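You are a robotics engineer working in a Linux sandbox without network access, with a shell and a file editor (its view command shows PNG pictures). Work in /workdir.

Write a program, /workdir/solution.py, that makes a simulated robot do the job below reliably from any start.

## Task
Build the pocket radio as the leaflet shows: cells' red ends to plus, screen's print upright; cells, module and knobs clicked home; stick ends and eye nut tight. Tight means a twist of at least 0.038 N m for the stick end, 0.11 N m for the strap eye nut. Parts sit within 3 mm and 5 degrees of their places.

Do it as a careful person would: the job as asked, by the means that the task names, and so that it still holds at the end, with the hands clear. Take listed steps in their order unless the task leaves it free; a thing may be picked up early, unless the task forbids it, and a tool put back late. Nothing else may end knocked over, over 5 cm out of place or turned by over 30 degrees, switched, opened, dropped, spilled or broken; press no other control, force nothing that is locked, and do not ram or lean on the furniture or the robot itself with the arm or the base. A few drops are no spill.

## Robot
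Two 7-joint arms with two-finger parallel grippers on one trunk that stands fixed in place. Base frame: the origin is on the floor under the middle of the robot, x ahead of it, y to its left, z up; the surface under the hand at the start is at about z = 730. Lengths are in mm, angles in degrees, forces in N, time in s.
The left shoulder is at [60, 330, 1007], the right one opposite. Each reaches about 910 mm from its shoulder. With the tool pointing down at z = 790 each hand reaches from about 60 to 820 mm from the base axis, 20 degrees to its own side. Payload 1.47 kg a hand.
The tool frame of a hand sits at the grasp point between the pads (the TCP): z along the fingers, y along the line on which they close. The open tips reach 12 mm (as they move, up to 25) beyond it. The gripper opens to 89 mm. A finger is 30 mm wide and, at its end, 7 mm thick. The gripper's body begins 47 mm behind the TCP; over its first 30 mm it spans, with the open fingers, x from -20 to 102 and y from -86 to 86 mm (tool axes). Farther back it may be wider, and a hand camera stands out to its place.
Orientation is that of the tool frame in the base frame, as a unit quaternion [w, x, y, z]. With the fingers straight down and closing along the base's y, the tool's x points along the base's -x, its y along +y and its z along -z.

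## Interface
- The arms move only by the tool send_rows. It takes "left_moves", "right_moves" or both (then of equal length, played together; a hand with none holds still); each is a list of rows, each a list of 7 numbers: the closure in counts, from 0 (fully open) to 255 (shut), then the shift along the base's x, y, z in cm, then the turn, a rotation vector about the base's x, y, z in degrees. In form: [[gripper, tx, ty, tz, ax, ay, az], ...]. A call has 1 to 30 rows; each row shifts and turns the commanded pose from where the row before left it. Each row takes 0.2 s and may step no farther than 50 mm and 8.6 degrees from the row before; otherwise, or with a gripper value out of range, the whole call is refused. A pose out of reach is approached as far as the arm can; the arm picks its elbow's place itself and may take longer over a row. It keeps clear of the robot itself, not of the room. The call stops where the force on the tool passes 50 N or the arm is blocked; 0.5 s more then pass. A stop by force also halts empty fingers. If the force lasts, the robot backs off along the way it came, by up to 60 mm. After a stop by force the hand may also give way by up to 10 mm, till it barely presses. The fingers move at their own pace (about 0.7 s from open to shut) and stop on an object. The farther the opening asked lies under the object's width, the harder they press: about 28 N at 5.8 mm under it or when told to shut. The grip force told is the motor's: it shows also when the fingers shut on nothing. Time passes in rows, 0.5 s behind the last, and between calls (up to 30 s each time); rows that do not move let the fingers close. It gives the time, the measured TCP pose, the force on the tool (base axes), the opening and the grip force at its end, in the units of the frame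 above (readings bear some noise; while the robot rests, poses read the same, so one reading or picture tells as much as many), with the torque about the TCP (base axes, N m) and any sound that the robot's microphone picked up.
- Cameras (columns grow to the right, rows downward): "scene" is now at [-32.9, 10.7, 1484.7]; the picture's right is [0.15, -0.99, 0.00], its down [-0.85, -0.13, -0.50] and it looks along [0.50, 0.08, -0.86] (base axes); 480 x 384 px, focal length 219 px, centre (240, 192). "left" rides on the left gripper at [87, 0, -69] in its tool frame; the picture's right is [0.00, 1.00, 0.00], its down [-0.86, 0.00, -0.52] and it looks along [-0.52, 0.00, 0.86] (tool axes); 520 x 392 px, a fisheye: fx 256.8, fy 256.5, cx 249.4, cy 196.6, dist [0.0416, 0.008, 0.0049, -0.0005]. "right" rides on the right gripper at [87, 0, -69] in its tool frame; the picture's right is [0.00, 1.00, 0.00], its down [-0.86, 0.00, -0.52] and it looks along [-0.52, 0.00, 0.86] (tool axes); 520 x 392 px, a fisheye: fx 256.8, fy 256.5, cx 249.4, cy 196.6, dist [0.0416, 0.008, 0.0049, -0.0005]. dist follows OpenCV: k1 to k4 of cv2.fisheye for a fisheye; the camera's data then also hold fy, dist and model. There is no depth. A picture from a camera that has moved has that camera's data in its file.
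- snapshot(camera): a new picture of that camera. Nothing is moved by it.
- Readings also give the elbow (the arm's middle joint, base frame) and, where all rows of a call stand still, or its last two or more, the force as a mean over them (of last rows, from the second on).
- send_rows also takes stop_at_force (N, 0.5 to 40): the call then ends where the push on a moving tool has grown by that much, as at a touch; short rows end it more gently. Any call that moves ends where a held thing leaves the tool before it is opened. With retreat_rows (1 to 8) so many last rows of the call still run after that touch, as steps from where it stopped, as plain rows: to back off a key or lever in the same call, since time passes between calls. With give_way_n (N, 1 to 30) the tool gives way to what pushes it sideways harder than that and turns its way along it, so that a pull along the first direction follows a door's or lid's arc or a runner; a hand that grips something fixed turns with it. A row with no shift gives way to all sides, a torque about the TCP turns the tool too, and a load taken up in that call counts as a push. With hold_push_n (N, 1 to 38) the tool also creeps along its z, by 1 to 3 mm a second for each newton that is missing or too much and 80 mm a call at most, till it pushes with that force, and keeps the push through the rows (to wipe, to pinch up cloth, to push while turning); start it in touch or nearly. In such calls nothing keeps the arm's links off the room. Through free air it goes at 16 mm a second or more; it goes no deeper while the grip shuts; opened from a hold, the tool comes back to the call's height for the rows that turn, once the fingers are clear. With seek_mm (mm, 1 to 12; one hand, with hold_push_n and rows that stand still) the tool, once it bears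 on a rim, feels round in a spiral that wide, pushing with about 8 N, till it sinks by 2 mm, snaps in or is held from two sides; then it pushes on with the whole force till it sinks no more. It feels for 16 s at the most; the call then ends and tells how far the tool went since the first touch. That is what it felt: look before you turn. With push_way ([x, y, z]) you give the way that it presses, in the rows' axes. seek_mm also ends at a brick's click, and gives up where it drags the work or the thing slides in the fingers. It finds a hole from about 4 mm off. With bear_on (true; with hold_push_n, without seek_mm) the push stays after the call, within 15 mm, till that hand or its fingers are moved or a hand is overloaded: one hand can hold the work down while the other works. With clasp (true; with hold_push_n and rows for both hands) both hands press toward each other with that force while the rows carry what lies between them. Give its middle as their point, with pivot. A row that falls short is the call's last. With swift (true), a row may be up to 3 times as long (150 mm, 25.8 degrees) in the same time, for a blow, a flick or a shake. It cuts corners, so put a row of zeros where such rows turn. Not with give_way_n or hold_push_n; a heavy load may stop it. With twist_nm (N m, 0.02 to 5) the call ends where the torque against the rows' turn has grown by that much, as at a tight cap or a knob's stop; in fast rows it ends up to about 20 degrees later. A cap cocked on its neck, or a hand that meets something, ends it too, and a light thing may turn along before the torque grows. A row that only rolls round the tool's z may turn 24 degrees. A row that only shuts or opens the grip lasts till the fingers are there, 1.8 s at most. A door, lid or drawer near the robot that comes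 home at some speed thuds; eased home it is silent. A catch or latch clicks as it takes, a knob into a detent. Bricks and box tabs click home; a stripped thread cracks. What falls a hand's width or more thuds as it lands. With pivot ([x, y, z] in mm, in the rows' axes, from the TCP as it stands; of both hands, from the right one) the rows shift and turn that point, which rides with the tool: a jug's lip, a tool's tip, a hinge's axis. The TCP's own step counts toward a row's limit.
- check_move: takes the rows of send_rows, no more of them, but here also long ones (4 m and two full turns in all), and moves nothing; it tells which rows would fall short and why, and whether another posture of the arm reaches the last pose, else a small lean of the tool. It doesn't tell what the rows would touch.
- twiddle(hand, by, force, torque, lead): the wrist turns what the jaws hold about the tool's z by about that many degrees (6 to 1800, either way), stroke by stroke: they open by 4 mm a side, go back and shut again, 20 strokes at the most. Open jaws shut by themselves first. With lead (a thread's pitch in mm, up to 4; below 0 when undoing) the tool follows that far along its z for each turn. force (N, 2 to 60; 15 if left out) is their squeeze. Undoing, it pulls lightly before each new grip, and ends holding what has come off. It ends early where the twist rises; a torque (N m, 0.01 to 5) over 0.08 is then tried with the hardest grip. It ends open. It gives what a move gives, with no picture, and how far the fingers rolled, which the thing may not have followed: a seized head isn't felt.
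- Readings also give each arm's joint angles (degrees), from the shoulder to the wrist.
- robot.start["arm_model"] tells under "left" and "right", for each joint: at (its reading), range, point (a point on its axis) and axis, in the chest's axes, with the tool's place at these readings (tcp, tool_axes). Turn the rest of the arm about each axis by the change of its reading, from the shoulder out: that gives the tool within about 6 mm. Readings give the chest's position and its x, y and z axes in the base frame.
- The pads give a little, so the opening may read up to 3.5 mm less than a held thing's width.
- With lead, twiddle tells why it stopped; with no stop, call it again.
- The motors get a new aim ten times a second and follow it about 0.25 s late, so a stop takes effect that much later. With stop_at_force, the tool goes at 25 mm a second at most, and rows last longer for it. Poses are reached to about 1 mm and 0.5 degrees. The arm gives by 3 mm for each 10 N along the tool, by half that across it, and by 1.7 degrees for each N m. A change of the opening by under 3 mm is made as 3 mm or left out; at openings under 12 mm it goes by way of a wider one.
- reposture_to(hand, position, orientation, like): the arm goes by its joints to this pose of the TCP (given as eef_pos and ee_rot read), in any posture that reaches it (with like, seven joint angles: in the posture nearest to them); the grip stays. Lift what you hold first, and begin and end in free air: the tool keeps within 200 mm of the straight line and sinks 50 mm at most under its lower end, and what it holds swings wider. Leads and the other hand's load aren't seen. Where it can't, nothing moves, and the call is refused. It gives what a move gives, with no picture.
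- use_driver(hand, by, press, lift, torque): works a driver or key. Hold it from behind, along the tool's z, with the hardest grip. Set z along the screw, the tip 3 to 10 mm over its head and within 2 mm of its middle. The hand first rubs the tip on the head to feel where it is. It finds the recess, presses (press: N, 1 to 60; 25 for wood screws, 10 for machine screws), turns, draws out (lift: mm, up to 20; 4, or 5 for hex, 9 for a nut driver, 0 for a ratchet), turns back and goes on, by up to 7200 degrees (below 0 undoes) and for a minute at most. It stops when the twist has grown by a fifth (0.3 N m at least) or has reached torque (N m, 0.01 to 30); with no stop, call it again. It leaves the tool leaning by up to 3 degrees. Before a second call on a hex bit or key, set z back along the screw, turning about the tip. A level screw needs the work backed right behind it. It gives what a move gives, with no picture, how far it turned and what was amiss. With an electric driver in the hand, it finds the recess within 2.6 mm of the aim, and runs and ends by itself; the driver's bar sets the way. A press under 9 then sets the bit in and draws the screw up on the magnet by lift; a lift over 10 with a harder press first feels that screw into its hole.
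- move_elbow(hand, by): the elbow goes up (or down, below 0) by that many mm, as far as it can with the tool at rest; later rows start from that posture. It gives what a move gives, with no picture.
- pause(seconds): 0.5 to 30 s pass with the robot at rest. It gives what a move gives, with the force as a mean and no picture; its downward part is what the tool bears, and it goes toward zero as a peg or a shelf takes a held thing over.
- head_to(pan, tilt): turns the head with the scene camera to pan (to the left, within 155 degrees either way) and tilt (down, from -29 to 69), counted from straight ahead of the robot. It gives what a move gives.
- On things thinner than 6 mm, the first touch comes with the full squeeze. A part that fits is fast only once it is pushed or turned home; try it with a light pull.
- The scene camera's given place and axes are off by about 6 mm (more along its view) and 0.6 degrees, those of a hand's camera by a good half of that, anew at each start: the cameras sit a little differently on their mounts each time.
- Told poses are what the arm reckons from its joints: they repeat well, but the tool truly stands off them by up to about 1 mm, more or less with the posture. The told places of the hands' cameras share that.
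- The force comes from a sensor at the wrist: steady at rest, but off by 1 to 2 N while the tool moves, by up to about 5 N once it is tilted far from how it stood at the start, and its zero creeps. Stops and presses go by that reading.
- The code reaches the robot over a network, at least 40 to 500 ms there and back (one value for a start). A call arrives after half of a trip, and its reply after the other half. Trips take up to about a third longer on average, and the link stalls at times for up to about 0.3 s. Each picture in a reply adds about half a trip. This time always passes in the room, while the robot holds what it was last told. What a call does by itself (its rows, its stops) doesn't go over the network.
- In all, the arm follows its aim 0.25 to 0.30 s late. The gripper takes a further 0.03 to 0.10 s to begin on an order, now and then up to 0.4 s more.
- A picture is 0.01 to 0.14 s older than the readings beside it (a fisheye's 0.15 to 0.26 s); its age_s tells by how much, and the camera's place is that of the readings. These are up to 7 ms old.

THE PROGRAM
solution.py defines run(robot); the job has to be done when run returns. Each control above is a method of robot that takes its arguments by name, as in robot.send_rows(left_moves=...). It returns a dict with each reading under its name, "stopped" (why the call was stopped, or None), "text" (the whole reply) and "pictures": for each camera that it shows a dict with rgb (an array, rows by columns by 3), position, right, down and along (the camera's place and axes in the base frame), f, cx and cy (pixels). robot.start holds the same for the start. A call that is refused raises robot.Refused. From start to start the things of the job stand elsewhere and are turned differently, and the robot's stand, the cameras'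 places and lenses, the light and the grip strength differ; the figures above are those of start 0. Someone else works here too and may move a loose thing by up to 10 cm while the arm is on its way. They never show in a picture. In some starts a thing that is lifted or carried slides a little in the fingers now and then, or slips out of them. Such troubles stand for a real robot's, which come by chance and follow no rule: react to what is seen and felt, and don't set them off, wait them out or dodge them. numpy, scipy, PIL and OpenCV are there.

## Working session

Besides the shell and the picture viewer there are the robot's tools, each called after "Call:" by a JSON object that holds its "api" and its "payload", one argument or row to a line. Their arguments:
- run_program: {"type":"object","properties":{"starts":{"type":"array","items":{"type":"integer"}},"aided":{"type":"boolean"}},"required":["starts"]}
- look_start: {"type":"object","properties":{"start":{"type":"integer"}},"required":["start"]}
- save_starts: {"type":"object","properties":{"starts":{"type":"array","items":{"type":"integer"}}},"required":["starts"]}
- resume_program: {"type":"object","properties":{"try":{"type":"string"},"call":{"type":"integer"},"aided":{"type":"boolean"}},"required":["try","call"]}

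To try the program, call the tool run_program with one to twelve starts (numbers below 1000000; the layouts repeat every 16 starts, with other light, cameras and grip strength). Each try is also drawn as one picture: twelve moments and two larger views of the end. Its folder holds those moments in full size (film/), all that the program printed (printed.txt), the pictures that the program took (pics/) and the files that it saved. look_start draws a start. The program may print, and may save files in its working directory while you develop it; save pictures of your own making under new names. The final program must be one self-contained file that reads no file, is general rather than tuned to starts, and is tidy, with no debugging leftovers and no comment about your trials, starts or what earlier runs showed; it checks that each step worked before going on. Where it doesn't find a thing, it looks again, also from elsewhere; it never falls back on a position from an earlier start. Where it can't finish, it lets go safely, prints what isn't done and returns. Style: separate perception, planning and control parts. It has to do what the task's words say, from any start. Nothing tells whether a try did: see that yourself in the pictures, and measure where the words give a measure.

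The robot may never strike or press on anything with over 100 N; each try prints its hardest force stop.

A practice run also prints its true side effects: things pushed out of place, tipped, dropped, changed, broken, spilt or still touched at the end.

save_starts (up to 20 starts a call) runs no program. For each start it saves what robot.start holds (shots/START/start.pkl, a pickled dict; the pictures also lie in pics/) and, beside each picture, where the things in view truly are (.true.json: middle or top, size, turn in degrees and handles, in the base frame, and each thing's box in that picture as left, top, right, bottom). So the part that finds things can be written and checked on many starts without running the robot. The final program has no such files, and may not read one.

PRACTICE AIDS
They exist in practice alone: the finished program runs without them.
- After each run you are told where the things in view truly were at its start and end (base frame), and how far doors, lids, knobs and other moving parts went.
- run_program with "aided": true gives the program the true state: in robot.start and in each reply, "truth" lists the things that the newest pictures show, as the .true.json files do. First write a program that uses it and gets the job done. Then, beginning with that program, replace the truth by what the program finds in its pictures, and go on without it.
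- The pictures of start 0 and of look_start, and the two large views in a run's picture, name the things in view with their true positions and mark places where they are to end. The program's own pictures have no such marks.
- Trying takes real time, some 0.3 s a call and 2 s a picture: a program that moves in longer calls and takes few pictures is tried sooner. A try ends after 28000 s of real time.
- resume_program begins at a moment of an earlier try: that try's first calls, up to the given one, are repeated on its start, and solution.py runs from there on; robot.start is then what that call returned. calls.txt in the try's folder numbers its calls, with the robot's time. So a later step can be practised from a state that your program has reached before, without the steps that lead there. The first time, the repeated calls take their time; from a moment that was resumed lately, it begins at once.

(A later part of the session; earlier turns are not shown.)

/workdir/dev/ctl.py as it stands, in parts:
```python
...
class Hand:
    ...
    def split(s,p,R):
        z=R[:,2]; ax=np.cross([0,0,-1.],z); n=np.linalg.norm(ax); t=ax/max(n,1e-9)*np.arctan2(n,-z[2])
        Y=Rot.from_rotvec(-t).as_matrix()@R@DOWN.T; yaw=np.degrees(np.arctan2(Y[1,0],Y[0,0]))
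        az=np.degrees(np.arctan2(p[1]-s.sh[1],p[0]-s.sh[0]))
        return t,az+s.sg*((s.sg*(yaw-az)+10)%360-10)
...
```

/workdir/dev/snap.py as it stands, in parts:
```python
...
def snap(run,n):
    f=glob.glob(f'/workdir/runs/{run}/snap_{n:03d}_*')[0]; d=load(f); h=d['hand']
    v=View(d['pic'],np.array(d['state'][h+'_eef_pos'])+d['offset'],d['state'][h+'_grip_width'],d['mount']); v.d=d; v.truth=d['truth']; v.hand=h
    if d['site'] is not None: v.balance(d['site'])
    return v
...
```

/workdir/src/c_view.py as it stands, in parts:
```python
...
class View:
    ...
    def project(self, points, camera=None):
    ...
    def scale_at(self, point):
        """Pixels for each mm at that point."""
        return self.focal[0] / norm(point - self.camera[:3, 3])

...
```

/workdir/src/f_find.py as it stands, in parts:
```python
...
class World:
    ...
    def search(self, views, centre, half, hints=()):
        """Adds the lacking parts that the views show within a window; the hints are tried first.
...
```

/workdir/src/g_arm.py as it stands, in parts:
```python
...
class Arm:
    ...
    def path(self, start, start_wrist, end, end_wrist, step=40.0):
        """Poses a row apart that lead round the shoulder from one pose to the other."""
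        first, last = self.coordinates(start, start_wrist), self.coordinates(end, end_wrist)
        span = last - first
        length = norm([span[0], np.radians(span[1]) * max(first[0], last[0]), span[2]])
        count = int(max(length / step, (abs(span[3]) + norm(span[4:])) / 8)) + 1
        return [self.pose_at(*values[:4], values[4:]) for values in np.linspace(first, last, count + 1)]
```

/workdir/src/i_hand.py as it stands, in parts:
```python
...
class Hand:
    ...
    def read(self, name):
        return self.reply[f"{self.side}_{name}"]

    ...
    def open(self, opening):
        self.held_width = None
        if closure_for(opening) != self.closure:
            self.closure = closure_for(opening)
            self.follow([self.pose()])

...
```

```bash
cd /workdir && cat src/f_find.py src/e_fit.py src/f_marks.py
```

```text
def on_bench(site, points, margin=0.0):
    centre, half = WORK_AREA
    return (np.abs(apply(inverse(site), points) - centre)[..., :2] < np.add(half, margin)).all(-1)


def candidates(kind, views, site, centre, half):
    """The places within a window where the kind's colours gather in a blob of its size, the best first."""
    frame = placed(site, (*centre[:2], BOARD_Z + kind.shape.middle[2]))
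    half = np.add(half, 2 * kind.blob) // 2 * 2
    cells = np.stack(np.meshgrid(*(np.arange(-h, h + 1, 8.0) for h in half), [0.0], indexing="ij"), -1)
    points = apply(frame, cells.reshape(-1, 3))
    totals, cover = 0.0, 0.02
    for view in views:
        weight = in_sight(view, points) * on_bench(site, points, 8) * unit(view.camera[:3, 3] - points)[:, 2] ** 4
        maps = np.dstack([view.flattened(frame, half, 0.5, view.colour(name)) for name in kind.colours])
        weight = cv2.resize(weight.reshape(cells.shape[:2]), maps.shape[1::-1])[..., None]
        totals, cover = totals + weight * maps, cover + weight
    main, *beside = np.moveaxis(totals / cover, -1, 0)
    inner, outer = (cv2.GaussianBlur(main, (0, 0), kind.blob * factor) for factor in (0.35, 0.9))
    response = inner - outer
    for layer in beside:
        response *= np.tanh(cv2.GaussianBlur(layer, (0, 0), 0.6 * kind.blob) / 0.05)
    tops = np.argwhere((response >= cv2.dilate(response, np.ones((kind.blob | 1,) * 2))) & (response > 0.015))
    places = [top * 2.0 - half for top in sorted(tops, key=lambda top: -response[tuple(top)])]
    return [apply(frame, (*place, 0)) for place in places if (np.abs(place) <= half - 2 * kind.blob + 2).all()]


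def restings(shape, orientation, place, ground):
    """The poses in which the shape could lie about this place: level, or leaning where the ground steps."""
    pose = shift(*place[:2]) @ orientation @ shift(*-shape.middle)
    points = apply(pose, shape.edges[:, 0])
    points = points[points[:, 2] < points[:, 2].min() + 6]
    slopes = np.mgrid[-0.45:0.46:0.05, -0.45:0.46:0.05].reshape(2, -1).T
    found = {}
    for offset in (0 * X, 6 * X, -6 * X, 6 * Y, -6 * Y):
        heights = ground(points + offset)
        choice = slopes if np.ptp(heights) else np.zeros((1, 2))
        lifts = ((heights - points[:, 2]) - choice @ (points - place)[:, :2].T).max(1)
        best = np.argmin(lifts + 0.5 * norm(choice))
        lean = swing(Z, np.r_[-choice[best], 1])
        key = (*np.round(lean / 8), round(lifts[best] / 4))
        found.setdefault(key, nudged(pose, np.r_[0, 0, lifts[best], lean], np.r_[place[:2], 0]))
    return list(found.values())


def examine(kind, views, place, ground, blockers):
    """The likeliest pose of a part near this place."""
    shape = kind.shape
    slack = max(shape.radius / 12, 1.5)
    steps = np.arange(-5, 6) * max(slack * 0.7, 1.6)
    shifts = np.array([(x, y, 0) for x in steps for y in steps])
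    guesses = []
    for rest, period in kind.rests:
        for yaw in np.arange(0, max(period, 1), 10 if shape.radius > 20 else 20):
            for pose in restings(shape, turn(Z, yaw) @ rest, place, ground):
                scores = agreement(Thing(shape, pose), views, shifts, blockers, slack)
                guesses.append(Thing(shape, shift(*shifts[scores.argmax()]) @ pose, kind, scores.max()))
    fits = [settle(guess, views, blockers, slack) for guess in sorted(guesses, key=lambda g: -g.score)[:5]]
    return settle(max(fits, key=lambda fit: fit.score + 0.015 * is_level(fit)), views, blockers)


def is_level(thing):
    return np.abs(thing.pose[2, :3]).max() > 0.9999


def settle(thing, views, blockers, slack=1.0):
    """Refines the pose of a lying part. Its height and lean are left alone if it is level or seen only once."""
    scale = max(view.scale_at(thing.middle) for view in views)
    spread = [3, 3, 0.01, 0.01, 0.01, 12] if is_level(thing) or len(views) < 2 else [3, 3, 2, 6, 6, 12]
    reaches = np.geomspace(max(1.5 * slack * scale, 2.5), 1.5, 5).round(1)
    thing = refine(thing, views, shift(*thing.middle), spread, blockers, reaches)
    if thing.shape is CELL:
        across, along = thing.pose[:3, :2].T
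        thing = thing.at(nudged(thing.pose, np.r_[0, 0, 0, swing(across, unit(np.cross(along, Z)))]))
    return thing


def clutter(thing, views):
    """From 0 to 1, how far the picture around a part shows the part's own colour instead of the ground."""
    values = [np.ones(1)]
    for view in views:
        hull = cv2.convexHull(view.project(thing.points()).astype(np.float32))
        outside = np.ones(view.rgb.shape[:2], np.uint8)
        cv2.fillConvexPoly(outside, np.round(16 * hull).astype(np.int32), 0, cv2.LINE_8, 4)
        distance = cv2.distanceTransform(outside, cv2.DIST_L2, 3)
        ring = (distance > 1.5) & (distance < 1.5 + 4 * view.scale_at(thing.middle))
        values.append((view.colour(thing.kind.colours[0])[ring] + 2 / view.ground[ring]) / 2)
    return np.concatenate(values).mean()


def best_views(views, place, blockers):
    """Up to three views that show a place best."""
    around = np.r_[place[None], place + np.c_[disc(10), np.full(12, 4)]]
    merits = [in_sight(view, around, blockers).mean() ** 2 * view.scale_at(place) for view in views]
    return [views[i] for i in np.argsort(merits)[::-1][:3] if merits[i] > 0.15 * max(merits)]


class World:
    """What is known of the workplace: its fixed things, the radio as built so far and the loose parts.

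    ghosts: fits that a closer look didn't bear out. wanted: the kind that is searched for most keenly.
    lenience: by how much its score may fall short. strayed: whether it may have come to lie on the radio.
    """

    def __init__(self, site):
        self.site = site
        self.strips, self.jig = Thing(STRIPS, site), Thing(JIG, site)
        self.floor = [Thing(BENCH, site), Thing(BOARD, site), self.strips, self.jig]
        self.surroundings = Thing(SURROUNDINGS, site)
        self.radio, self.loose, self.ghosts, self.boxes = [], [], [], []
        self.wanted, self.lenience, self.strayed = None, 0.0, False
        for thing in self.floor:
            self.bear_on(thing)
        self.build_in(Thing(BACK_SHELL, site))

    def bear_on(self, thing):
        """Takes the thing's wider solids as ground on which a part may lie."""
        for solid in thing.shape.solids:
            corners = apply(inverse(self.site) @ thing.pose, solid.corners)
            if np.ptp(corners, axis=0)[:2].prod() > 100:
                self.boxes.append((corners.min(0), corners.max(0)))

    def build_in(self, thing):
        self.radio.append(thing)
        self.bear_on(thing)

    def seat(self, step):
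        return self.radio[0].pose @ shift(*step.seat)

    def track(self, views, blockers=()):
        """Follows the radio, which has some play in its jig, by the outline of its upper shell."""
        shell = next((thing for thing in self.radio if thing.shape is FACE_SHELL), self.radio[0])
        blockers = [self.jig, *blockers, *(thing for thing in self.radio if thing is not shell)]
        fit = refine(shell, views, shell.pose, (1, 1, 0.01, 0.01, 0.01, 0.5), blockers)
        if fit.score > 0.55:
            self.radio = [thing.at(fit.pose @ shell.back @ thing.pose) for thing in self.radio]

    def ground(self, points):
        """The height of what lies fixed under each point."""
        local, (low, high) = apply(inverse(self.site), points)[:, None, :2], np.moveaxis(self.boxes, 1, 0)
        over = ((local > low[:, :2]) & (local < high[:, :2])).all(2)
        return BOARD_Z + np.where(over, high[:, 2], BENCH_Z - BOARD_Z).max(1)

    def lacking(self, kind, loose=None):
        """How many parts of the kind are neither built in nor known to lie somewhere."""
        known = self.radio + (self.loose if loose is None else loose)
        return sum(step.kind is kind for step in STEPS) - sum(thing.kind is kind for thing in known)

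    def others(self, thing):
        return self.radio + [other for other in self.loose if other is not thing]

    def near(self, place, things, reach):
        return [thing for thing in things if norm((thing.middle - place)[:2]) < reach + thing.shape.radius]

    def review(self, views, suspect):
        """Finds the suspect anew, and the parts around it if they have been moved."""
        hints = [suspect]
        for thing in self.near(suspect.middle, self.loose, 120):
            blockers = self.others(thing)
            seeing = [view for view in views if in_sight(view, thing.middle[None], blockers)[0]]
            if thing is not suspect and seeing and settle(thing, seeing, blockers).score < thing.kind.sure:
                hints.append(thing)
        self.loose = [thing for thing in self.loose if thing not in hints]
        self.search(views, suspect.middle, (140, 140), hints)

    def search(self, views, centre, half, hints=()):
        """Adds the lacking parts that the views show within a window; the hints are tried first.

        A small part is tried as each of the small kinds, so that the best explanation wins.
        """
        known, fits = self.loose, []
        for kind in KINDS.values():
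            count = max(self.lacking(kind, known), int(kind.symmetry == ROUND and self.lacking(kind, []) > 0))
            wanted = kind is self.wanted
            larger = [thing for thing in self.loose if thing in known or thing.shape.radius > 1.6 * kind.shape.radius]
            taken = [self.surroundings, *larger] + ([] if wanted and self.strayed else [self.jig, *self.radio])
            places = self.places(kind, views, centre, half, hints, taken) if count > 0 else []
            for place in places[:count + (10 if wanted else 3)]:
                fit = self.try_place(kind, views, place, self.radio + larger, taken)
                if fit and fit.score > kind.sure - wanted * self.lenience:
                    fits.append(fit)
                    count -= int(fit.score > kind.sure + 0.13)
                if count == 0:
                    break
            self.loose = []
            for fit in sorted(known + fits, key=lambda fit: fit.kind.sure - fit.score):
                if self.lacking(fit.kind) > 0 and (fit in known or fit.gap(self.loose, 0) > -3):
                    self.loose.append(fit)

    def places(self, kind, views, centre, half, hints, taken):
        """Where a part of the kind may lie, the likeliest place first."""
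        hinted = [hint.middle for hint in hints if hint.kind is kind]
        shunned = hinted + [ghost.middle for ghost in self.ghosts if ghost.kind is kind]
        return hinted + [place for place in candidates(kind, views, self.site, centre, half)
                         if all(norm((place - other)[:2]) > 9 for other in shunned) and self.is_free(place, taken)]

    def try_place(self, kind, views, place, things, taken):
        """The part near a place if it lies free there, sticks in nothing fixed and is mostly in plain view."""
        blockers = self.near(place, things, 70 + kind.shape.radius)
        views = best_views(views, place, blockers)
        if not views:
            return None
        fit = examine(kind, views, place, self.ground, blockers)
        if self.is_free(fit.middle, self.radio):
            fit.score -= 0.6 * clutter(fit, views)
        plain, whole = (sum(outline_in(view, fit, hiding)[3].sum() for view in views) for hiding in (blockers, []))
        free = self.is_free(fit.middle, taken) and fit.gap([self.surroundings, *self.radio[1:]], 0) > -3
        return fit if free and plain > 0.5 * whole else None

    def is_free(self, place, things):
        column = np.array([(*place[:2], z) for z in range(735, 780, 8)])
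        return on_bench(self.site, place) and all(thing.clearance(column).min() > 1 for thing in things)


def edge_tensor(rgb):
    """Per pixel, how strongly the colour changes in each direction, apart from the local brightness."""
    mixed = rgb @ np.float32([[0.33, 1.1, 0.0], [0.34, -1.1, 1.0], [0.33, 0.0, -1.0]])
    mixed = cv2.GaussianBlur(mixed, (0, 0), 0.6)
    level = cv2.GaussianBlur(mixed[..., 0], (0, 0), 7)[..., None] + 25
    gx, gy = (cv2.Sobel(mixed, cv2.CV_32F, *order, ksize=3, scale=1 / 8) / level for order in ((1, 0), (0, 1)))
    return np.dstack([(gx * gx).sum(2), (gx * gy).sum(2), (gy * gy).sum(2)])


def edge_strength(tensor, pixels, normals):
    """The strength of edges that run square to the normals; pixels is (points, samples, 2)."""
    xx, xy, yy = np.moveaxis(sample(tensor, pixels), -1, 0)
    nx, ny = normals.astype(np.float32).T[..., None]
    across = xx * nx * nx + 2 * xy * nx * ny + yy * ny * ny
    return np.sqrt(np.maximum(2 * across - xx - yy, 0))


def in_sight(view, points, blockers=()):
    """Which points lie in the picture and are not hidden by the gripper or the blockers."""
    pixels = view.project(points)
    height, width = view.rgb.shape[:2]
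    seen = ((pixels > 4) & (pixels < (width - 5, height - 5))).all(1) & (norm(pixels - view.centre) < 290)
    for thing in [*blockers, view.gripper]:
        seen[seen] = ~thing.hides(points[seen], view.camera[:3, 3])
    return seen


def outline_in(view, thing, blockers=()):
    """The thing's visible edge points, with their pixels, their normals in the picture and their weights."""
    point, tangent, first, second = np.moveaxis(thing.shape.edges, 1, 0)
    sight = unit(apply(thing.back, view.camera[:3, 3]) - point)
    facing = np.sort([(sight * first).sum(1), (sight * second).sum(1)], 0)
    rim = (facing[0] <= 0) & (facing[1] > 0)
    crease = (facing[0] > 0) & ((first * second).sum(1) < 0.5)
    chosen = np.flatnonzero(rim | crease)
    chosen = chosen[in_sight(view, apply(thing.pose, point[chosen]), [thing, *blockers])]
    points = apply(thing.pose, point[chosen])
    pixels = view.project(points)
    along = view.project(apply(thing.pose, point[chosen] + tangent[chosen])) - pixels
    return points, pixels, unit(along) @ [[0, 1], [-1, 0]], norm(along) * np.where(rim[chosen], 1.0, 0.5)


def edge_offsets(view, pixels, normals, reach):
    """How far along each normal the likeliest edge lies, and how clear it is, from 0 to 1."""
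    steps = np.arange(-reach - 0.5, reach + 0.6, 0.5)
    profile = edge_strength(view.tensor(), pixels[:, None] + steps[:, None] * normals[:, None], normals)
    before, here, after = profile[:, :-2], profile[:, 1:-1], profile[:, 2:]
    merit = np.sqrt(here) * np.exp(-(steps[1:-1] / reach) ** 2) * (here > before) * (here >= after)
    best = np.arange(len(pixels)), merit.argmax(1)
    bend = np.minimum(before - 2 * here + after, -1e-9)[best]
    offsets = steps[1:-1][best[1]] + 0.25 * np.clip((before - after)[best] / bend, -1, 1)
    return offsets, np.tanh(here[best] / 0.06) ** 2 * (merit[best] > 0)


def refine(thing, views, frame, spread, blockers=(), reaches=(4, 3, 2, 1.5)):
    """The thing, moved until its edges lie on those of the views, with its score.

    The spread tells how far its pose may be off, in shifts and turns along the frame's axes.
    """
    axes = np.kron(np.eye(2), frame[:3, :3])
    about, start, step = frame[:3, 3], thing.pose, np.zeros(6)
    for reach in reaches:
        slopes, offsets, weights = [np.zeros((0, 6))], [], []
        for view in views:
            points, pixels, normals, weight = outline_in(view, thing, blockers)
            if len(points):
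                offset, clarity = edge_offsets(view, pixels, normals, reach)
                pull = np.transpose([((view.project(points + 0.1 * axis) - pixels) * normals).sum(1) * 10
                                     for axis in (X, Y, Z)])
                slopes.append(np.c_[pull, np.radians(np.cross(points - about, pull))] @ axes)
                offsets += [*offset]
                weights += [*(weight * clarity)]
        slopes, offsets, change = np.vstack(slopes), np.array(offsets), np.zeros(6)
        for _ in range(4):
            trust = weights / (1 + ((offsets - slopes @ change) / (0.35 * reach)) ** 2)
            change = np.linalg.solve((slopes.T * trust) @ slopes + np.diag(np.power(spread, -2.0)),
                                     (slopes.T * trust) @ offsets - step * np.power(spread, -2.0))
        step += change
        thing = thing.at(nudged(start, axes @ step, about))
    thing.score = agreement(thing, views, blockers=blockers)[0]
    return thing


def agreement(thing, views, shifts=np.zeros((1, 3)), blockers=(), slack=0.0):
    """How well the views bear out the thing's edges and colours at each shift of its pose, from 0 to 1."""
    shape = thing.shape
    edges, most, colours = np.zeros(len(shifts)), 5.0, {}
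    skin, outward = apply(thing.pose, shape.skin[:, 0]), shape.skin[:, 1] @ thing.pose[:3, :3].T
    for view in views:
        slides = view.project(thing.middle + shifts) - view.project(thing.middle)
        _, pixels, normals, weights = outline_in(view, thing, blockers)
        if len(pixels):
            blur = round(0.5 * slack * view.scale_at(thing.middle))
            edges += weights @ np.tanh(edge_strength(view.tensor(blur), pixels[:, None] + slides, normals) / 0.06)
            most += weights.sum()
        chosen = np.flatnonzero((unit(view.camera[:3, 3] - skin) * outward).sum(1) > 0.25)
        chosen = chosen[in_sight(view, skin[chosen], [thing, *blockers])]
        for name in set(shape.colours[chosen]):
            pixels = view.project(skin[chosen[shape.colours[chosen] == name]])
            colours.setdefault(name, []).append(sample(view.colour(name), pixels[:, None] + slides))
    if not colours:
        return np.zeros(len(shifts))
    colours = [np.vstack(parts) for parts in colours.values()]
    return 0.6 * edges / most + 0.4 * np.average([c.mean(0) for c in colours], 0, [len(c) ** 0.5 for c in colours])


def telling_face(thing):
    """The frame of the face that tells which way up a part is, with z pointing out of it."""
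    return thing.pose @ (shift(z=thing.shape.corners[:, 2].max()) if thing.kind.ribbed else turn(X, 180))


def marking(thing, view):
    """How clearly the telling face shows its ribs or its bore, 1 being borderline; None if it isn't in view."""
    face, size = telling_face(thing), thing.shape.corners.max(0)[:2]
    if unit(view.camera[:3, 3] - face[:3, 3]) @ face[:3, 2] < 0.4 or not in_sight(view, face[None, :3, 3])[0]:
        return None
    if thing.kind.ribbed:
        profile = np.log(view.flattened(face, size - 2.5, 3).mean(2) + 10).mean(0, keepdims=True)
        return (profile - cv2.GaussianBlur(profile, (0, 0), 5))[:, 3:-3].std() / 0.02
    patch = cv2.GaussianBlur(np.log(view.flattened(face, size + 2, 3).mean(2) + 10), (0, 0), 1.5)
    ring = np.round(3 * disc(thing.kind.bore / 2 + size[0])).astype(int)
    dip = np.min([np.roll(patch, step, (0, 1)) for step in ring], 0) - patch
    middle = len(patch) // 2
    return dip[middle - 5:middle + 6, middle - 5:middle + 6].max() / 0.1


def lookalikes(thing):
    """The poses of a part that have the same outline as this one."""
    middle = thing.shape.middle
    angles = (0, 90, 180, 270) if thing.kind.ribbed else (0, 180)
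    return [thing.at(thing.pose @ shift(*middle) @ turn(X, angle) @ shift(*-middle)) for angle in angles]
```

```bash
cd /workdir && n=$(grep -n "EYE NUT" runs/015_start32/log.txt | head -1 | cut -d: -f1); tail -n +$n runs/015_start32/log.txt | cut -c1-185 | sed 's/stopped in row [0-9]* ([a-z]* hand)//' | head -120
```

```text
546 #342 EYE NUT p72 eye nut [325.7 112.9 749.2] y-24 t90 sc0.66 | err [-1.3 -1.1  0.2] y-104.0 t89
554 #347     hover p73 [ 1.   0.4 -0. ] eye nut [326.7 113.3 749.2] y-22 t90 sc0.63 | err [-0.3 -0.7  0.2] y-104.0 t89
562 #353       align [-0.3 -0.2  0.8] [ 0.   0.  -0.1]
564 #354     took left moves open +14 w 15.9 off [ 0.3 -0.6 -0.8] [ 37.  10.  -0. 140.   5.  45.   9.]
572 #357      check_hold p74 d [-2.6  0.   0. ] [ 0.   1.4 -0. ] eye nut [387.6 170.5 773.2] y-118 t4 sc0.65 | err [-0.4  0.5  0.2] y84.0 t7
574 #358       send 3 at [396.8, 186.9, 767.7] F [-0.2, 0.5, -0.5] T [-0.07, 0.0, 0.04] w 15.9   : TOUCH
585 #367 EYE NUT p76 eye nut [388.5 170.5 752.9] y86 t0 sc0.82 | err [ 0.5  0.5 -0.1] y85.0 t0
592 #372     hover p77 [-0.3 -0.1  0. ] eye nut [388.1 170.5 752.9] y83 t0 sc0.77 | err [ 0.1  0.5 -0.1] y85.0 t0
601 #378     took left builds open +14 w 16.5 off [0.2 0.1 0.2] [  26.    5.    0.  151.    0.   25. -128.]
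605 #381      check_hold p78 d [-0.3 -0.1 -0.3] [-0.   4.2  0. ] eye nut [451.6  24.9 815. ] y90 t4 sc0.72 | err [ 0.6 -0.1  0. ] y90.0 t0
605 #381      track p78 d [ 0.2  0.2 -0. ] [ 0.  -0.   0.1] face shell [442.6  25.  768. ] y0 t0 sc0.94 | err [-0.4  0.   0. ] y-90.0 t0
608 #383       send 3 at [450.2, 24.3, 819.1] F [0.3, 0.3, 1.2] T [-0.1, 0.05, 0.01] w 16.5   : TOUCH
608 #383       height 4.7 [ 0.3 -0. ]
668 #384       twid 0.16 at [450.6, 24.3, 818.6] F [0.4, 0.6, 0.5] T [-0.1, 0.06, 0.0] w 25.2  900.0 
727 #385       twid 0.16 at [451.2, 24.6, 818.2] F [0.3, 0.5, 0.4] T [-0.09, 0.05, 0.0] w 25.2  900.0 
762 #386       twid 0.16 at [450.9, 24.9, 817.9] F [0.8, 0.1, 0.4] T [-0.03, 0.12, 0.01] w 25.2  376.0 the twist at the wrist rose to the torque asked for
773 #387       twid 0.16 at [450.7, 24.9, 817.5] F [0.4, 0.2, 0.4] T [-0.05, 0.05, 0.0] w 25.2  1.0 the twist at the wrist rose to the torque asked for
783 #396      track p80 d [ 0.4 -0.1 -0. ] [ 0.   0.  -0.1] face shell [443.   24.9 768. ] y0 t0 sc0.97 | err [ 0.  -0.1  0. ] y-90.0 t0
783 #396      confirm p80 d [ 0.5 -0.4 -0.2] [-2.  -3.3  0.7] eye nut [452.1  24.8 798.6] y104 t4 sc0.70 | err [ 0.1 -0.2 -0.4] y67.0 t0
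790 #402      mark -0.14 [ 0. -0.  1.]
790 #402      mark -0.05 [ 0. -0.  1.]
790 #402 LEFT KNOB p82 knob [271.2 116.8 747.2] y-3 t0 sc0.85 | err [ 0.2 -0.2  0.2] y38.0 t0
797 #407     hover p83 [-0.1  0.2  0. ] knob [271.1 117.  747.2] y-1 t0 sc0.68 | err [0.1 0.  0.2] y38.0 t0
804 #412       align [0.4 0.4 0.5] [-0.2  0.5 -0.5]
805 #413     took left builds open +14 w 15.9 off [-0.3  0.5 -0.5] [  46.   -6.   -1.  164.    1.   22. -139.]
809 #416      check_hold p84 d [-1.  -0.   0.9] [-0.   3.8  0. ] knob [431.2  69.7 797.8] y30 t4 sc0.66 | err [ 1.2  0.7 -1.2] y71.0 t1
809 #416      track p84 d [-1.   0.3 -0. ] [-0.  -0.  -0.1] face shell [442.   25.2 768. ] y0 t0 sc0.87 | err [-1.   0.2  0. ] y-90.0 t0
814 #420       align [-0.2  0.8 -0.2] [ 0.  0. -0.]
817 #422       send 3 at [428.1, 68.2, 806.0] F [0.8, 0.4, 1.6] T [-0.07, 0.06, 0.01] w 15.9   : TOUCH
817 #422       height -0.1 [ 0.3 -0. ]
819 #423       send 24 at [431.2, 68.4, 801.5] F [-4.1, 6.6, 23.6] T [0.16, 0.18, 0.02] w 15.9 snap  
820 #424       send 1.5 at [429.4, 68.6, 801.6] F [2.9, 0.3, 2.7] T [-0.02, -0.07, 0.06] w 15.9   
830 #433      track p86 d [ 0.  -0.4 -0. ] [ 0.  -0.  -0.5] face shell [442.   24.7 768. ] y-0 t0 sc0.96 | err [-0.   0.7 -0. ] y-90.0 t0
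830 #433      confirm p86 d [-0.1  0.  -0.4] [-0.4  1.7 -0. ] knob [430.3  68.9 782.8] y31 t2 sc0.90 | err [ 0.3 -0.1 -0.2] y71.0 t0
842 #442      mark -0.27 [0. 0. 1.]
842 #442      mark -0.02 [0. 0. 1.]
842 #442 RIGHT KNOB p88 knob [ 275.8 -167.5  747.2] y1 t0 sc0.85 | err [0.8 0.5 0.2] y173.0 t0
852 #447     hover p89 [-0.4 -0.5 -0. ] knob [ 275.5 -168.   747.2] y2 t0 sc0.81 | err [0.5 0.  0.2] y173.0 t0
858 #452       align [-0.9 -0.7 -0.4] [ 0.  -0.2  0. ]
859 #453     took right builds open +14 w 15.7 off [1.  1.1 0.4] [ 33. -12.   5. 170.   2.  22. 124.]
864 #456      check_hold p90 d [-1.5 -0.2  1. ] [-0.  -2.1  0. ] knob [429.7 -16.9 798.8] y-0 t2 sc0.62 | err [ 0.7  1.1 -1.2] y171.0 t1
864 #456      track p90 d [ 0.6 -0.2 -0. ] [ 0.  -0.   0.3] face shell [442.6  24.5 768. ] y-0 t0 sc0.89 | err [ 0.6  0.5 -0. ] y-90.0 t0
870 #461       send 3 at [430.8, -21.1, 812.5] F [0.1, 0.0, 0.3] T [0.0, 0.03, -0.01] w 15.7   : TOUCH
870 #461       height 7.1 [ 0.4 -0.5]
874 #462       send 3 at [430.5, -21.1, 812.4] F [0.3, -0.3, 2.5] T [0.01, 0.03, -0.02] w 15.7   
874 #462       height 7.0 [ 0.1 -0.5]
880 #463       send 8 4 at [429.5, -18.5, 805.2] F [0.5, -0.1, 1.5] T [0.03, 0.01, -0.02] w 15.7   : it sank and bears again, or is held from two sides; the
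882 #464       send 1.5 at [429.8, -18.4, 805.2] F [0.0, -0.4, 2.3] T [0.02, 0.02, -0.02] w 15.7   
882 #465      check_hold p91 d [-0.4 -0.   0.4] [-0.  -1.3 -0. ] knob [430.1 -17.  782.6] y-0 t1 sc0.61 | err [ 0.1  2.  -1.4] y170.0 t0
883 #467      check_hold p92 d [-0.4  0.   0.3] [-0.  -0.7 -0. ] knob [430.1 -16.5 797.7] y-0 t2 sc0.64 | err [ 0.1  1.5 -2.3] y170.0 t0
883 #467      track p92 d [-0.2  0.8 -0. ] [ 0.  -0.  -0.1] face shell [442.4  25.3 768. ] y-0 t0 sc0.91 | err [ 0.4  0.3 -0. ] y-90.0 t0
887 #470       send 3 at [428.9, -19.3, 812.6] F [0.2, -0.2, -0.1] T [0.03, 0.02, -0.02] w 15.7   : TOUCH
887 #470       height 6.4 [-1.2  0.3]
891 #471       send 3 at [429.2, -20.1, 812.4] F [0.2, -0.1, 2.4] T [0.01, 0.0, -0.02] w 15.7   
891 #471       height 6.2 [-0.9 -0.5]
898 #472       send 8 4 at [432.1, -19.7, 804.9] F [-0.2, 0.2, 1.8] T [0.04, 0.04, -0.02] w 15.7   : it sank and bears again, or is held from two sides; the
899 #473       send 1.5 at [432.3, -19.5, 805.0] F [-0.3, -0.2, 0.9] T [0.02, 0.04, -0.02] w 15.7   
899 #474      check_hold p93 d [-0.1  0.   0. ] [-0.  -1.3 -0. ] knob [432.3 -18.2 782.1] y-0 t2 sc0.63 | err [ 0.3  1.8 -1.9] y170.0 t0
902 #475       send 24 at [433.0, -18.1, 801.5] F [-7.7, -5.2, 24.4] T [-0.07, 0.2, 0.03] w 15.7 snap  
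903 #476       send 1.5 at [432.3, -18.9, 801.9] F [0.0, 2.4, 1.6] T [0.05, 0.02, -0.01] w 15.7   
918 #485      track p95 d [ 0.5 -0.9  0. ] [ 0.  -0.   0.2] face shell [442.9  24.3 768. ] y0 t0 sc0.95 | err [-0.1  0.3 -0. ] y-90.0 t0
918 #485      confirm p95 d [0.5 0.1 0.1] [ 1.3  1.8 -0.4] knob [431.7 -19.7 783.3] y-1 t2 sc0.83 | err [-0.3  0.3  0.3] y169.0 t0
926 #491      mark 9.66 [-0.9 -0.4 -0. ]
926 #491 LEFT STICK END p97 stick end [272.9  15.8 747.2] y21 t90 sc0.68 | err [-0.1 -0.2  0.2] y111.0 t90
934 #496     hover p98 [-0.3 -0.2 -0. ] stick end [272.6  15.6 747.2] y20 t90 sc0.78 | err [-0.4 -0.4  0.2] y111.0 t90
942 #502     took right moves open +14 w 12.5 off [-0.1  0.1 -0.5] [ 54.  18.   0. 128.  11.  46.  24.]
950 #505      check_hold p99 d [-1.2 -0.2  0.1] [0. 1. 0.] stick end [297.4 -69.6 770.6] y122 t5 sc0.53 | err [-0.6  0.4 -1.4] y-62.0 t6
953 #506       send 3 at [308.7, -86.9, 765.1] F [0.2, 0.0, 0.9] T [0.05, 0.01, -0.04] w 12.5   : TOUCH
964 #515      mark -0.28 [0. 0. 1.]
964 #515      mark 1.54 [0. 0. 1.]
964 #515 LEFT STICK END p101 stick end [298.8 -70.9 749.7] y2 t180 sc0.57 | err [ 0.8  0.1 -0.3] y-62.0 t0
971 #520     hover p102 [-0.6  0.7 -0. ] stick end [298.2 -70.2 749.7] y1 t180 sc0.47 | err [ 0.2  0.8 -0.3] y-62.0 t0
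979 #526       align [-0.5  0.1  0.4] [-0.   0.1 -0. ]
980 #527     took right moves open +14 w 12.5 off [ 0.6  0.6 -0.5] [ 46.  11.   7. 140. -15.  42. -25.]
987 #530      check_hold p103 d [-2.3 -0.3  0.4] [0.  3.9 0. ] stick end [298.2 -69.  766.7] y122 t92 sc0.61 | err [-0.8 -0.  -1.3] y21.0 t84
990 #531       send 3 at [308.0, -84.2, 765.7] F [0.2, 0.0, -0.1] T [0.04, 0.01, -0.02] w 12.5   : TOUCH
1008 #544      mark -0.20 [ 0.6 -0.8  0. ]
1008 #544      mark 5.71 [-0.6  0.8 -0. ]
1008 #544 LEFT STICK END p106 stick end [298.1 -70.4 747.3] y-56 t90 sc0.70 | err [ 0.1 -0.4  0.3] y33.0 t90
1012 #547     hover p107 [-0.3  1.2 -0. ] stick end [297.8 -69.3 747.3] y-55 t90 sc0.71 | err [-0.2  0.7  0.3] y33.0 t90
1015 #548       send 4 at [305.5, -80.3, 769.4] F [0.1, 0.1, 0.3] T [0.01, 0.05, -0.01] w 26.4   : TOUCH
1017 #550     took right moves open +14 w 12.5 off [-0.8 -0.6 -1. ] [ 46.   2.  -4. 154.  36.  26.  65.]
1027 #554      check_hold p108 d [-1.  -0.1  0.5] [0.  1.7 0. ] stick end [296.4 -68.8 770.1] y123 t4 sc0.52 | err [-0.6  1.2 -1.9] y158.0 t6
1030 #555       send 3 at [309.4, -86.4, 765.9] F [0.1, 0.1, 0.4] T [0.06, 0.03, -0.03] w 12.5   : TOUCH
1041 #564      mark -0.13 [0. 0. 1.]
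1041 #564      mark 1.20 [0. 0. 1.]
1041 #564 LEFT STICK END p110 stick end [298.8 -69.4 749.7] y-2 t180 sc0.58 | err [ 0.8  0.6 -0.3] y157.0 t0
1048 #569     hover p111 [-1.2  0.  -0. ] stick end [297.7 -69.3 749.7] y-1 t180 sc0.51 | err [-0.3  0.7 -0.3] y157.0 t0
1056 #574     took right moves open +14 w 12.5 off [ 0.1 -2.5 -0.5] [ 50.  11.   4. 140. -14.  43. -25.]
1062 #577      check_hold p112 d [-1.9 -0.2  0.3] [0.  3.7 0. ] stick end [297.3 -69.  767.4] y122 t92 sc0.61 | err [-0.7  1.  -1.6] y-150.0 t84
1065 #578       send 3 at [307.9, -83.9, 765.1] F [0.1, 0.0, -0.1] T [0.04, 0.02, -0.04] w 12.5   : TOUCH
1084 #591      mark 0.04 [ 0.6 -0.8  0. ]
1084 #591      mark 7.13 [-0.6  0.8 -0. ]
1084 #591 LEFT STICK END p115 stick end [302.  -68.  747.2] y-56 t90 sc0.74 | err [-0.   0.   0.2] y-147.0 t90
1088 #594     hover p116 [-0.3  1.  -0. ] stick end [301.7 -67.  747.2] y-55 t90 sc0.74 | err [-0.3  1.   0.2] y-147.0 t90
1092 #596       send 4 at [308.4, -77.0, 769.5] F [0.1, -0.2, 0.1] T [0.04, 0.02, -0.02] w 26.7   : TOUCH
1094 #598     took right moves open +14 w 12.5 off [-1.7 -0.3 -0.9] [ 45.   3.  -4. 152.  35.  27.  66.]
1104 #602      check_hold p117 d [-1.1 -0.3  0.2] [0.  1.7 0. ] stick end [297.1 -68.3 772. ] y122 t4 sc0.53 | err [ 0.1  0.7 -1. ] y-24.0 t6
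1107 #603       send 3 at [308.8, -86.5, 765.0] F [0.3, 0.1, 0.6] T [0.03, 0.01, -0.03] w 12.5   : TOUCH
1118 #612      mark -2.68 [-0.  0.  1.]
1118 #612      mark 1.14 [-0.  0.  1.]
1118 #612 LEFT STICK END p119 stick end [297.4 -69.4 749.7] y-2 t180 sc0.55 | err [-0.6  0.6 -0.3] y-24.0 t0
1128 #617     hover p120 [ 0.9 -0.2 -0. ] stick end [298.2 -69.6 749.7] y-2 t180 sc0.47 | err [ 0.2  0.4 -0.3] y-24.0 t0
1131 #618       send 4 at [308.6, -79.5, 769.5] F [0.1, 0.1, 0.4] T [-0.01, 0.03, -0.01] w 26.4   : TOUCH
1133 #620     took right moves open +14 w 12.5 off [-0.3 -0.5 -1.3] [ 43.   4.  -3. 151.  31.  30.  58.]
1143 #624      check_hold p121 d [-2.1 -0.2  0.3] [-0.   3.4  0. ] stick end [298.1 -69.4 768.9] y123 t93 sc0.62 | err [-0.9  0.6 -2.1] y-163.0 t84
1146 #625       send 3 at [309.0, -84.2, 764.8] F [0.2, 0.3, 0.9] T [0.02, 0.03, 0.02] w 12.5   : TOUCH
1164 #638      mark 0.46 [ 0.5 -0.8  0. ]
1164 #638      mark 9.66 [-0.6  0.8 -0. ]
1164 #638 LEFT STICK END p124 stick end [298.4 -70.3 747.2] y-57 t90 sc0.73 | err [ 0.4 -0.3  0.2] y-147.0 t90
1168 #641     hover p125 [ 0.7  0.7 -0. ] stick end [299.1 -69.6 747.2] y-53 t90 sc0.70 | err [1.1 0.4 0.2] y-147.0 t90
1173 #644     took right moves open +14 w 12.5 off [-0.1 -0.9 -0.3] [ 45.   3.  -4. 153.  36.  26.  65.]
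1184 #648      check_hold p126 d [-1.4 -0.1  0.5] [0.  1.5 0. ] stick end [297.7 -68.1 770.7] y123 t4 sc0.53 | err [-0.3  0.9 -1.3] y-20.0 t5
1186 #649       send 3 at [308.6, -86.8, 766.0] F [0.1, 0.3, 0.5] T [0.05, 0.04, -0.01] w 12.5   : TOUCH
1197 #658      mark -1.03 [0. 0. 1.]
1197 #658      mark 1.45 [0. 0. 1.]
1197 #658 LEFT STICK END p128 stick end [298.8 -70.2 749.7] y5 t180 sc0.59 | err [ 0.8 -0.2 -0.3] y-19.0 t0
1204 #663     hover p129 [-0.9  0.6 -0. ] stick end [297.9 -69.6 749.7] y3 t180 sc0.49 | err [-0.1  0.4 -0.3] y-19.0 t0
1213 #669     took right moves open +14 w 12.5 off [ 1.1 -2.  -0.7] [ 48.  11.   5. 140. -15.  42. -25.]
1220 #672      check_hold p130 d [-2.1 -0.2  0.4] [0. 4. 0.] stick end [298.3 -69.9 766.6] y123 t92 sc0.66 | err [ 0.3  0.1 -1.4] y31.0 t84
```

```bash
cd /workdir && for s in 32 33 34 35 38 39; do echo "== $s"; awk '/ mark /{m=m" "$4"("$NF")"} /STICK END|KNOB|LINK MODULE/{ if ($0 ~ /STICK/) printf "%s %s |%s %s;", $(NF-9), m, $(NF), ""; m=""} END{print ""}' runs/015_start$s/log.txt | tr -d ']' | cut -c1-900; done; cat dev/snap.py; sed -n 1,200p src/c_view.py
```

```text
== 32
y21  9.66() |t90 ;t180  -0.28(1.) 1.54(1.) |t0 ;t90  -0.20() 5.71() |t90 ;t180  -0.13(1.) 1.20(1.) |t0 ;y-56  0.04() 7.13() |t90 ;y-2  -2.68(1.) 1.14(1.) |t0 ;t90  0.46() 9.66() |t90 ;t180  -1.03(1.) 1.45(1.) |t0 ;y-56  0.07() 6.27() |t90 ;t180  -1.33(1.) 1.19(1.) |t0 ;y-56  0.24() 4.20() |t90 ;t180  -0.08(1.) 1.65(1.) |t0 ;t90  -0.09() 6.35() |t90 ;t180  -1.45(1.) 1.28(1.) |t0 ;
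== 33
y-107  -0.35() 11.86() |t90 ;y144  5.08() |t90 ;t180  -0.31(1.) 1.45(1.) |t0 ;t90  0.27() 9.43() |t90 ;t180  0.70(1.) 1.43(1.) |t0 ;t90  0.41() 8.64() |t90 ;t90  5.16() |t90 ;t180  0.74(1.) 1.51(1.) |t0 ;y-62  -0.12() 7.01() |t90 ;t180  -0.41(1.) 1.34(1.) |t0 ;t90  15.78() |t90 ;t180  0.58(1.) 1.50(1.) |t0 ;y-55  -0.10() 10.56() |t90 ;t90  -0.11() 2.57() |t90 ;
== 34
y120  14.14() |t90 ;y14  10.41() |t90 ;t0  -2.36(1.) 0.68(1.) |t0 ;t90  10.20(-0.) |t90 ;t0  -3.71(1.) 0.90(1.) |t0 ;
== 35
t90  8.52() |t90 ;t90  4.82(-0.) |t90 ;t180  0.52(1.) 2.71(1.) |t0 ;y70  0.48() 12.01() |t90 ;t180  0.76(1.) 1.82(1.) |t0 ;t90  0.43() 8.20() |t90 ;t180  0.40(1.) 2.56(1.) |t0 ;y70  4.18() |t90 ;t180  0.12(1.) 3.03(1.) |t0 ;t90  5.02() |t90 ;t180  0.79(1.) 2.91(1.) |t0 ;t90  0.72() 9.68() |t90 ;t180  0.45(1.) 2.22(1.) |t0 ;t90  4.28() |t90 ;
== 38
t90  13.72() |t90 ;y101  -0.00() -0.76() |t90 ;t180  -1.73(1.) 2.71(1.) |t0 ;y62  6.16() |t90 ;t180  -2.79(1.) 1.21(1.) |t0 ;y61  6.23() |t90 ;t180  -2.63(1.) 1.21(1.) |t0 ;y57  4.91() |t90 ;t180  -2.13(1.) 2.76(1.) |t0 ;y61  6.72() |t90 ;t0  -2.10(1.) 0.72(1.) |t0 ;y90  9.54(-0.) |t90 ;t180  -0.87(1.) 1.93(1.) |t0 ;y-61  -0.19() 6.23() |t90 ;t180  -0.15(1.) 1.92(1.) |t0 ;y-62  -0.20() 4.63() |t90 ;t180  -0.82(1.) 1.64(1.) |t0 ;y-62  -0.08() 6.34() |t90 ;t180  -0.65(1.) 2.44(1.) |t0 ;y-60  0.01() 0.17() 5.99() |t90 ;t0  -1.02(1.) 0.38(1.) |t0 ;
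== 39
y-5  0.13() 4.03() |t90 ;t0  -1.38(1.) 0.11(1.) |t0 ;y106  13.78() |t90 ;t0  -0.73(1.) 0.16(1.) |t0 ;
import sys; sys.path.insert(0,'/workdir/dev')
from ds import *
def snap(run,n):
    f=glob.glob(f'/workdir/runs/{run}/snap_{n:03d}_*')[0]; d=load(f); h=d['hand']
    v=View(d['pic'],np.array(d['state'][h+'_eef_pos'])+d['offset'],d['state'][h+'_grip_width'],d['mount']); v.d=d; v.truth=d['truth']; v.hand=h
    if d['site'] is not None: v.balance(d['site'])
    return v
def world(v):
    d=v.d; W=World(d['site'])
    for k,p in d['radio'][1:]: W.build_in(Thing(KINDS[k].shape,p,KINDS[k]))
    W.loose=[Thing(KINDS[k].shape,p,KINDS[k],sc) for k,p,sc in d['loose']]; return W
def planner(W,s): st=load(f'/workdir/shots/{s%16}/start.pkl'); return Planner(W,[Arm(st,h) for h in('right','left')])
def held(v): k,p=v.d['held']; return Thing(KINDS[k].shape,v.tool@p,KINDS[k])


# ======================================================================================
# Perception
# ======================================================================================

class View:
    """One picture with the pose of its camera and, for a hand's camera, of the tool."""

    def __init__(self, picture, tool_position=None, opening=0.0, mount=CAMERA_IN_TOOL):
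        self.rgb = np.asarray(picture["rgb"], np.float32)
        self.focal = np.array([picture["f"], picture.get("fy", picture["f"])])
        self.centre = np.array([picture["cx"], picture["cy"]])
        self.distortion = picture.get("dist")
        self.camera = np.eye(4)
        self.camera[:3] = np.transpose([picture[key] for key in ("right", "down", "along", "position")])
        self.tensors = {0: edge_tensor(self.rgb)}
        self.tints, self.ground, self.likeness = None, None, {}
        if tool_position is not None:
            self.tool = placed(self.camera @ inverse(CAMERA_IN_TOOL), tool_position)
            self.camera = self.tool @ mount
            self.gripper = Thing(Shape([PALM, *finger_prisms(opening)]), self.tool)

    def project(self, points, camera=None):
        local = apply(inverse(self.camera if camera is None else camera), points)
        if self.distortion is None:
            return self.centre + self.focal * local[..., :2] / np.maximum(local[..., 2:], 1.0)
        radius = norm(local[..., :2]) + 1e-9
        angle = np.arctan2(radius, local[..., 2])
        bent = angle * np.polyval([*self.distortion[::-1], 1.0], angle ** 2)
        return self.centre + self.focal * local[..., :2] * (bent / radius)[..., None]

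    def scale_at(self, point):
        """Pixels for each mm at that point."""
        return self.focal[0] / norm(point - self.camera[:3, 3])

    def tensor(self, blur=0):
        """The edge tensor, smeared over so many pixels for a rough search."""
        if blur not in self.tensors:
            self.tensors[blur] = cv2.GaussianBlur(self.tensors[0], (0, 0), blur) * np.hypot(1, blur)
        return self.tensors[blur]

    def balance(self, site):
        """Takes the board's wood nearby as the measure for all colours, since glare and shade vary."""
        spots = apply(site, [(x, y, 0) for x in range(-180, 111, 8) for y in range(-312, 313, 8)
                             if abs(x) > 75 or abs(y) > 90])
        pixels = self.project(spots[in_sight(self, spots)])
        if len(pixels) < 60:
            pixels = np.mgrid[60:460:8, 20:200:8].reshape(2, -1).T
        logs = np.log(cv2.GaussianBlur(self.rgb, (0, 0), 0.7) + 10)
        colours = sample(logs, pixels[None])[0]
        woody = (colours[:, 0] > colours[:, 1]) & (colours[:, 1] > colours[:, 2] + 0.09)
        woody |= woody.sum() < 40
        usual = np.median(colours[woody], 0)
        woody &= np.abs(colours - usual).max(1) < 0.45
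        sums = np.zeros((len(logs) // 8 + 1, logs.shape[1] // 8 + 1, 4), np.float32)
        np.add.at(sums, tuple(pixels[woody, ::-1].astype(int).T // 8), np.c_[colours - usual, woody][woody])
        sums = cv2.resize(cv2.GaussianBlur(sums, (0, 0), 4), logs.shape[1::-1])
        logs -= usual + sums[..., :3] / (sums[..., 3:] + 0.01)
        self.tints = logs @ np.float32([[1, 0, 1 / 3], [-1, -1, 1 / 3], [0, 1, 1 / 3]])
        self.ground = self.density(*COLOURS["wood"]) + self.density(*COLOURS["mat"]) + 2.0
        for ends in MAT_LINES:
            spots = apply(site, np.linspace(*ends, 40))
            spots = spots[in_sight(self, spots)]
            if len(spots) > 8:
                mat = np.median(sample(self.tints, self.project(spots)[None])[0], 0)
                if mat[0] < -0.18 and mat[2] > -0.6:
                    self.ground += 0.4 * self.density(mat, COLOURS["mat"][1])

    def density(self, mean, spread):
        mean, spread = np.float32([mean, spread])
        return np.exp(-0.5 * (((self.tints - mean) / spread) ** 2).sum(2)) / spread.prod()

    def colour(self, name):
        """Per pixel, from 0 to 1, how much more it looks like this colour than like the ground."""
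        if name not in self.likeness:
            own = self.density(*COLOURS[name])
            self.likeness[name] = own / (own + self.ground)
        return self.likeness[name]

    def flattened(self, frame, half, scale, image=None):
        """The picture laid on the frame's xy plane: rows run along its x, columns along its y."""
        xs, ys = (np.arange(-round(h * scale), round(h * scale) + 1) / scale for h in half)
        points = apply(frame, np.stack(np.broadcast_arrays(xs[:, None], ys[None], 0.0), -1))
        return sample(self.rgb if image is None else image, self.project(points))


def sample(image, pixels):
    pixels = np.asarray(pixels, np.float32)
    return cv2.remap(image, pixels[..., 0], pixels[..., 1], cv2.INTER_LINEAR)


def peak(response):
    """The highest value of a response map and its place, from the map's middle, finer than a cell."""
    cell = np.array(np.unravel_index(response.argmax(), response.shape))
    place = cell - (np.array(response.shape) - 1) / 2
    if (cell == 0).any() or (cell == np.array(response.shape) - 1).any():
        return -1.0, place
    for axis, step in enumerate(np.eye(2, dtype=int)):
        before, top, after = (response[tuple(cell + k * step)] for k in (-1, 0, 1))
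        place[axis] += 0.5 * (before - after) / min(before - 2 * top + after, -1e-9)
    return float(response.max()), place
```

```bash
cd /workdir && cat > dev/stickfaces.py <<'E'
import sys; sys.path.insert(0,'/workdir/dev')
from snap import *
import re
rows=[]
for s in (32,33,34,35,38,39):
    run=f'015_start{s}'; L=open(f'/workdir/runs/{run}/log.txt').read().split('\n'); tiles=[]
    for l in L:
        m=re.search(r'STICK END p(\d+) stick end \[(.*?)\] y(\S+) t(\S+)',l)
        if not m or len(tiles)>=8: continue
        n=int(m[1]); c=np.array(m[2].split(),float); y=float(m[3]); t=float(m[4])
        v=snap(run,n)
        x,yy=v.project(c[None])[0].astype(int); r=int(16*v.scale_at(c))
        im=np.pad(v.rgb,((80,80),(80,80),(0,0)))[yy+80-r:yy+80+r,x+80-r:x+80+r]
        im=cv2.resize(im,(150,150),interpolation=cv2.INTER_CUBIC).clip(0,255).astype(np.uint8).copy()
        cv2.putText(im,f'{s} p{n} t{t:.0f}',(2,12),0,.42,(255,0,0),1); tiles.append(im)
    while len(tiles)<8: tiles.append(np.zeros((150,150,3),np.uint8))
    rows.append(np.hstack(tiles))
cv2.imwrite('/workdir/pics/tmp.png',np.vstack(rows)[...,::-1])
E
OMP_NUM_THREADS=1 python dev/stickfaces.py
```

```text
(no output)
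```

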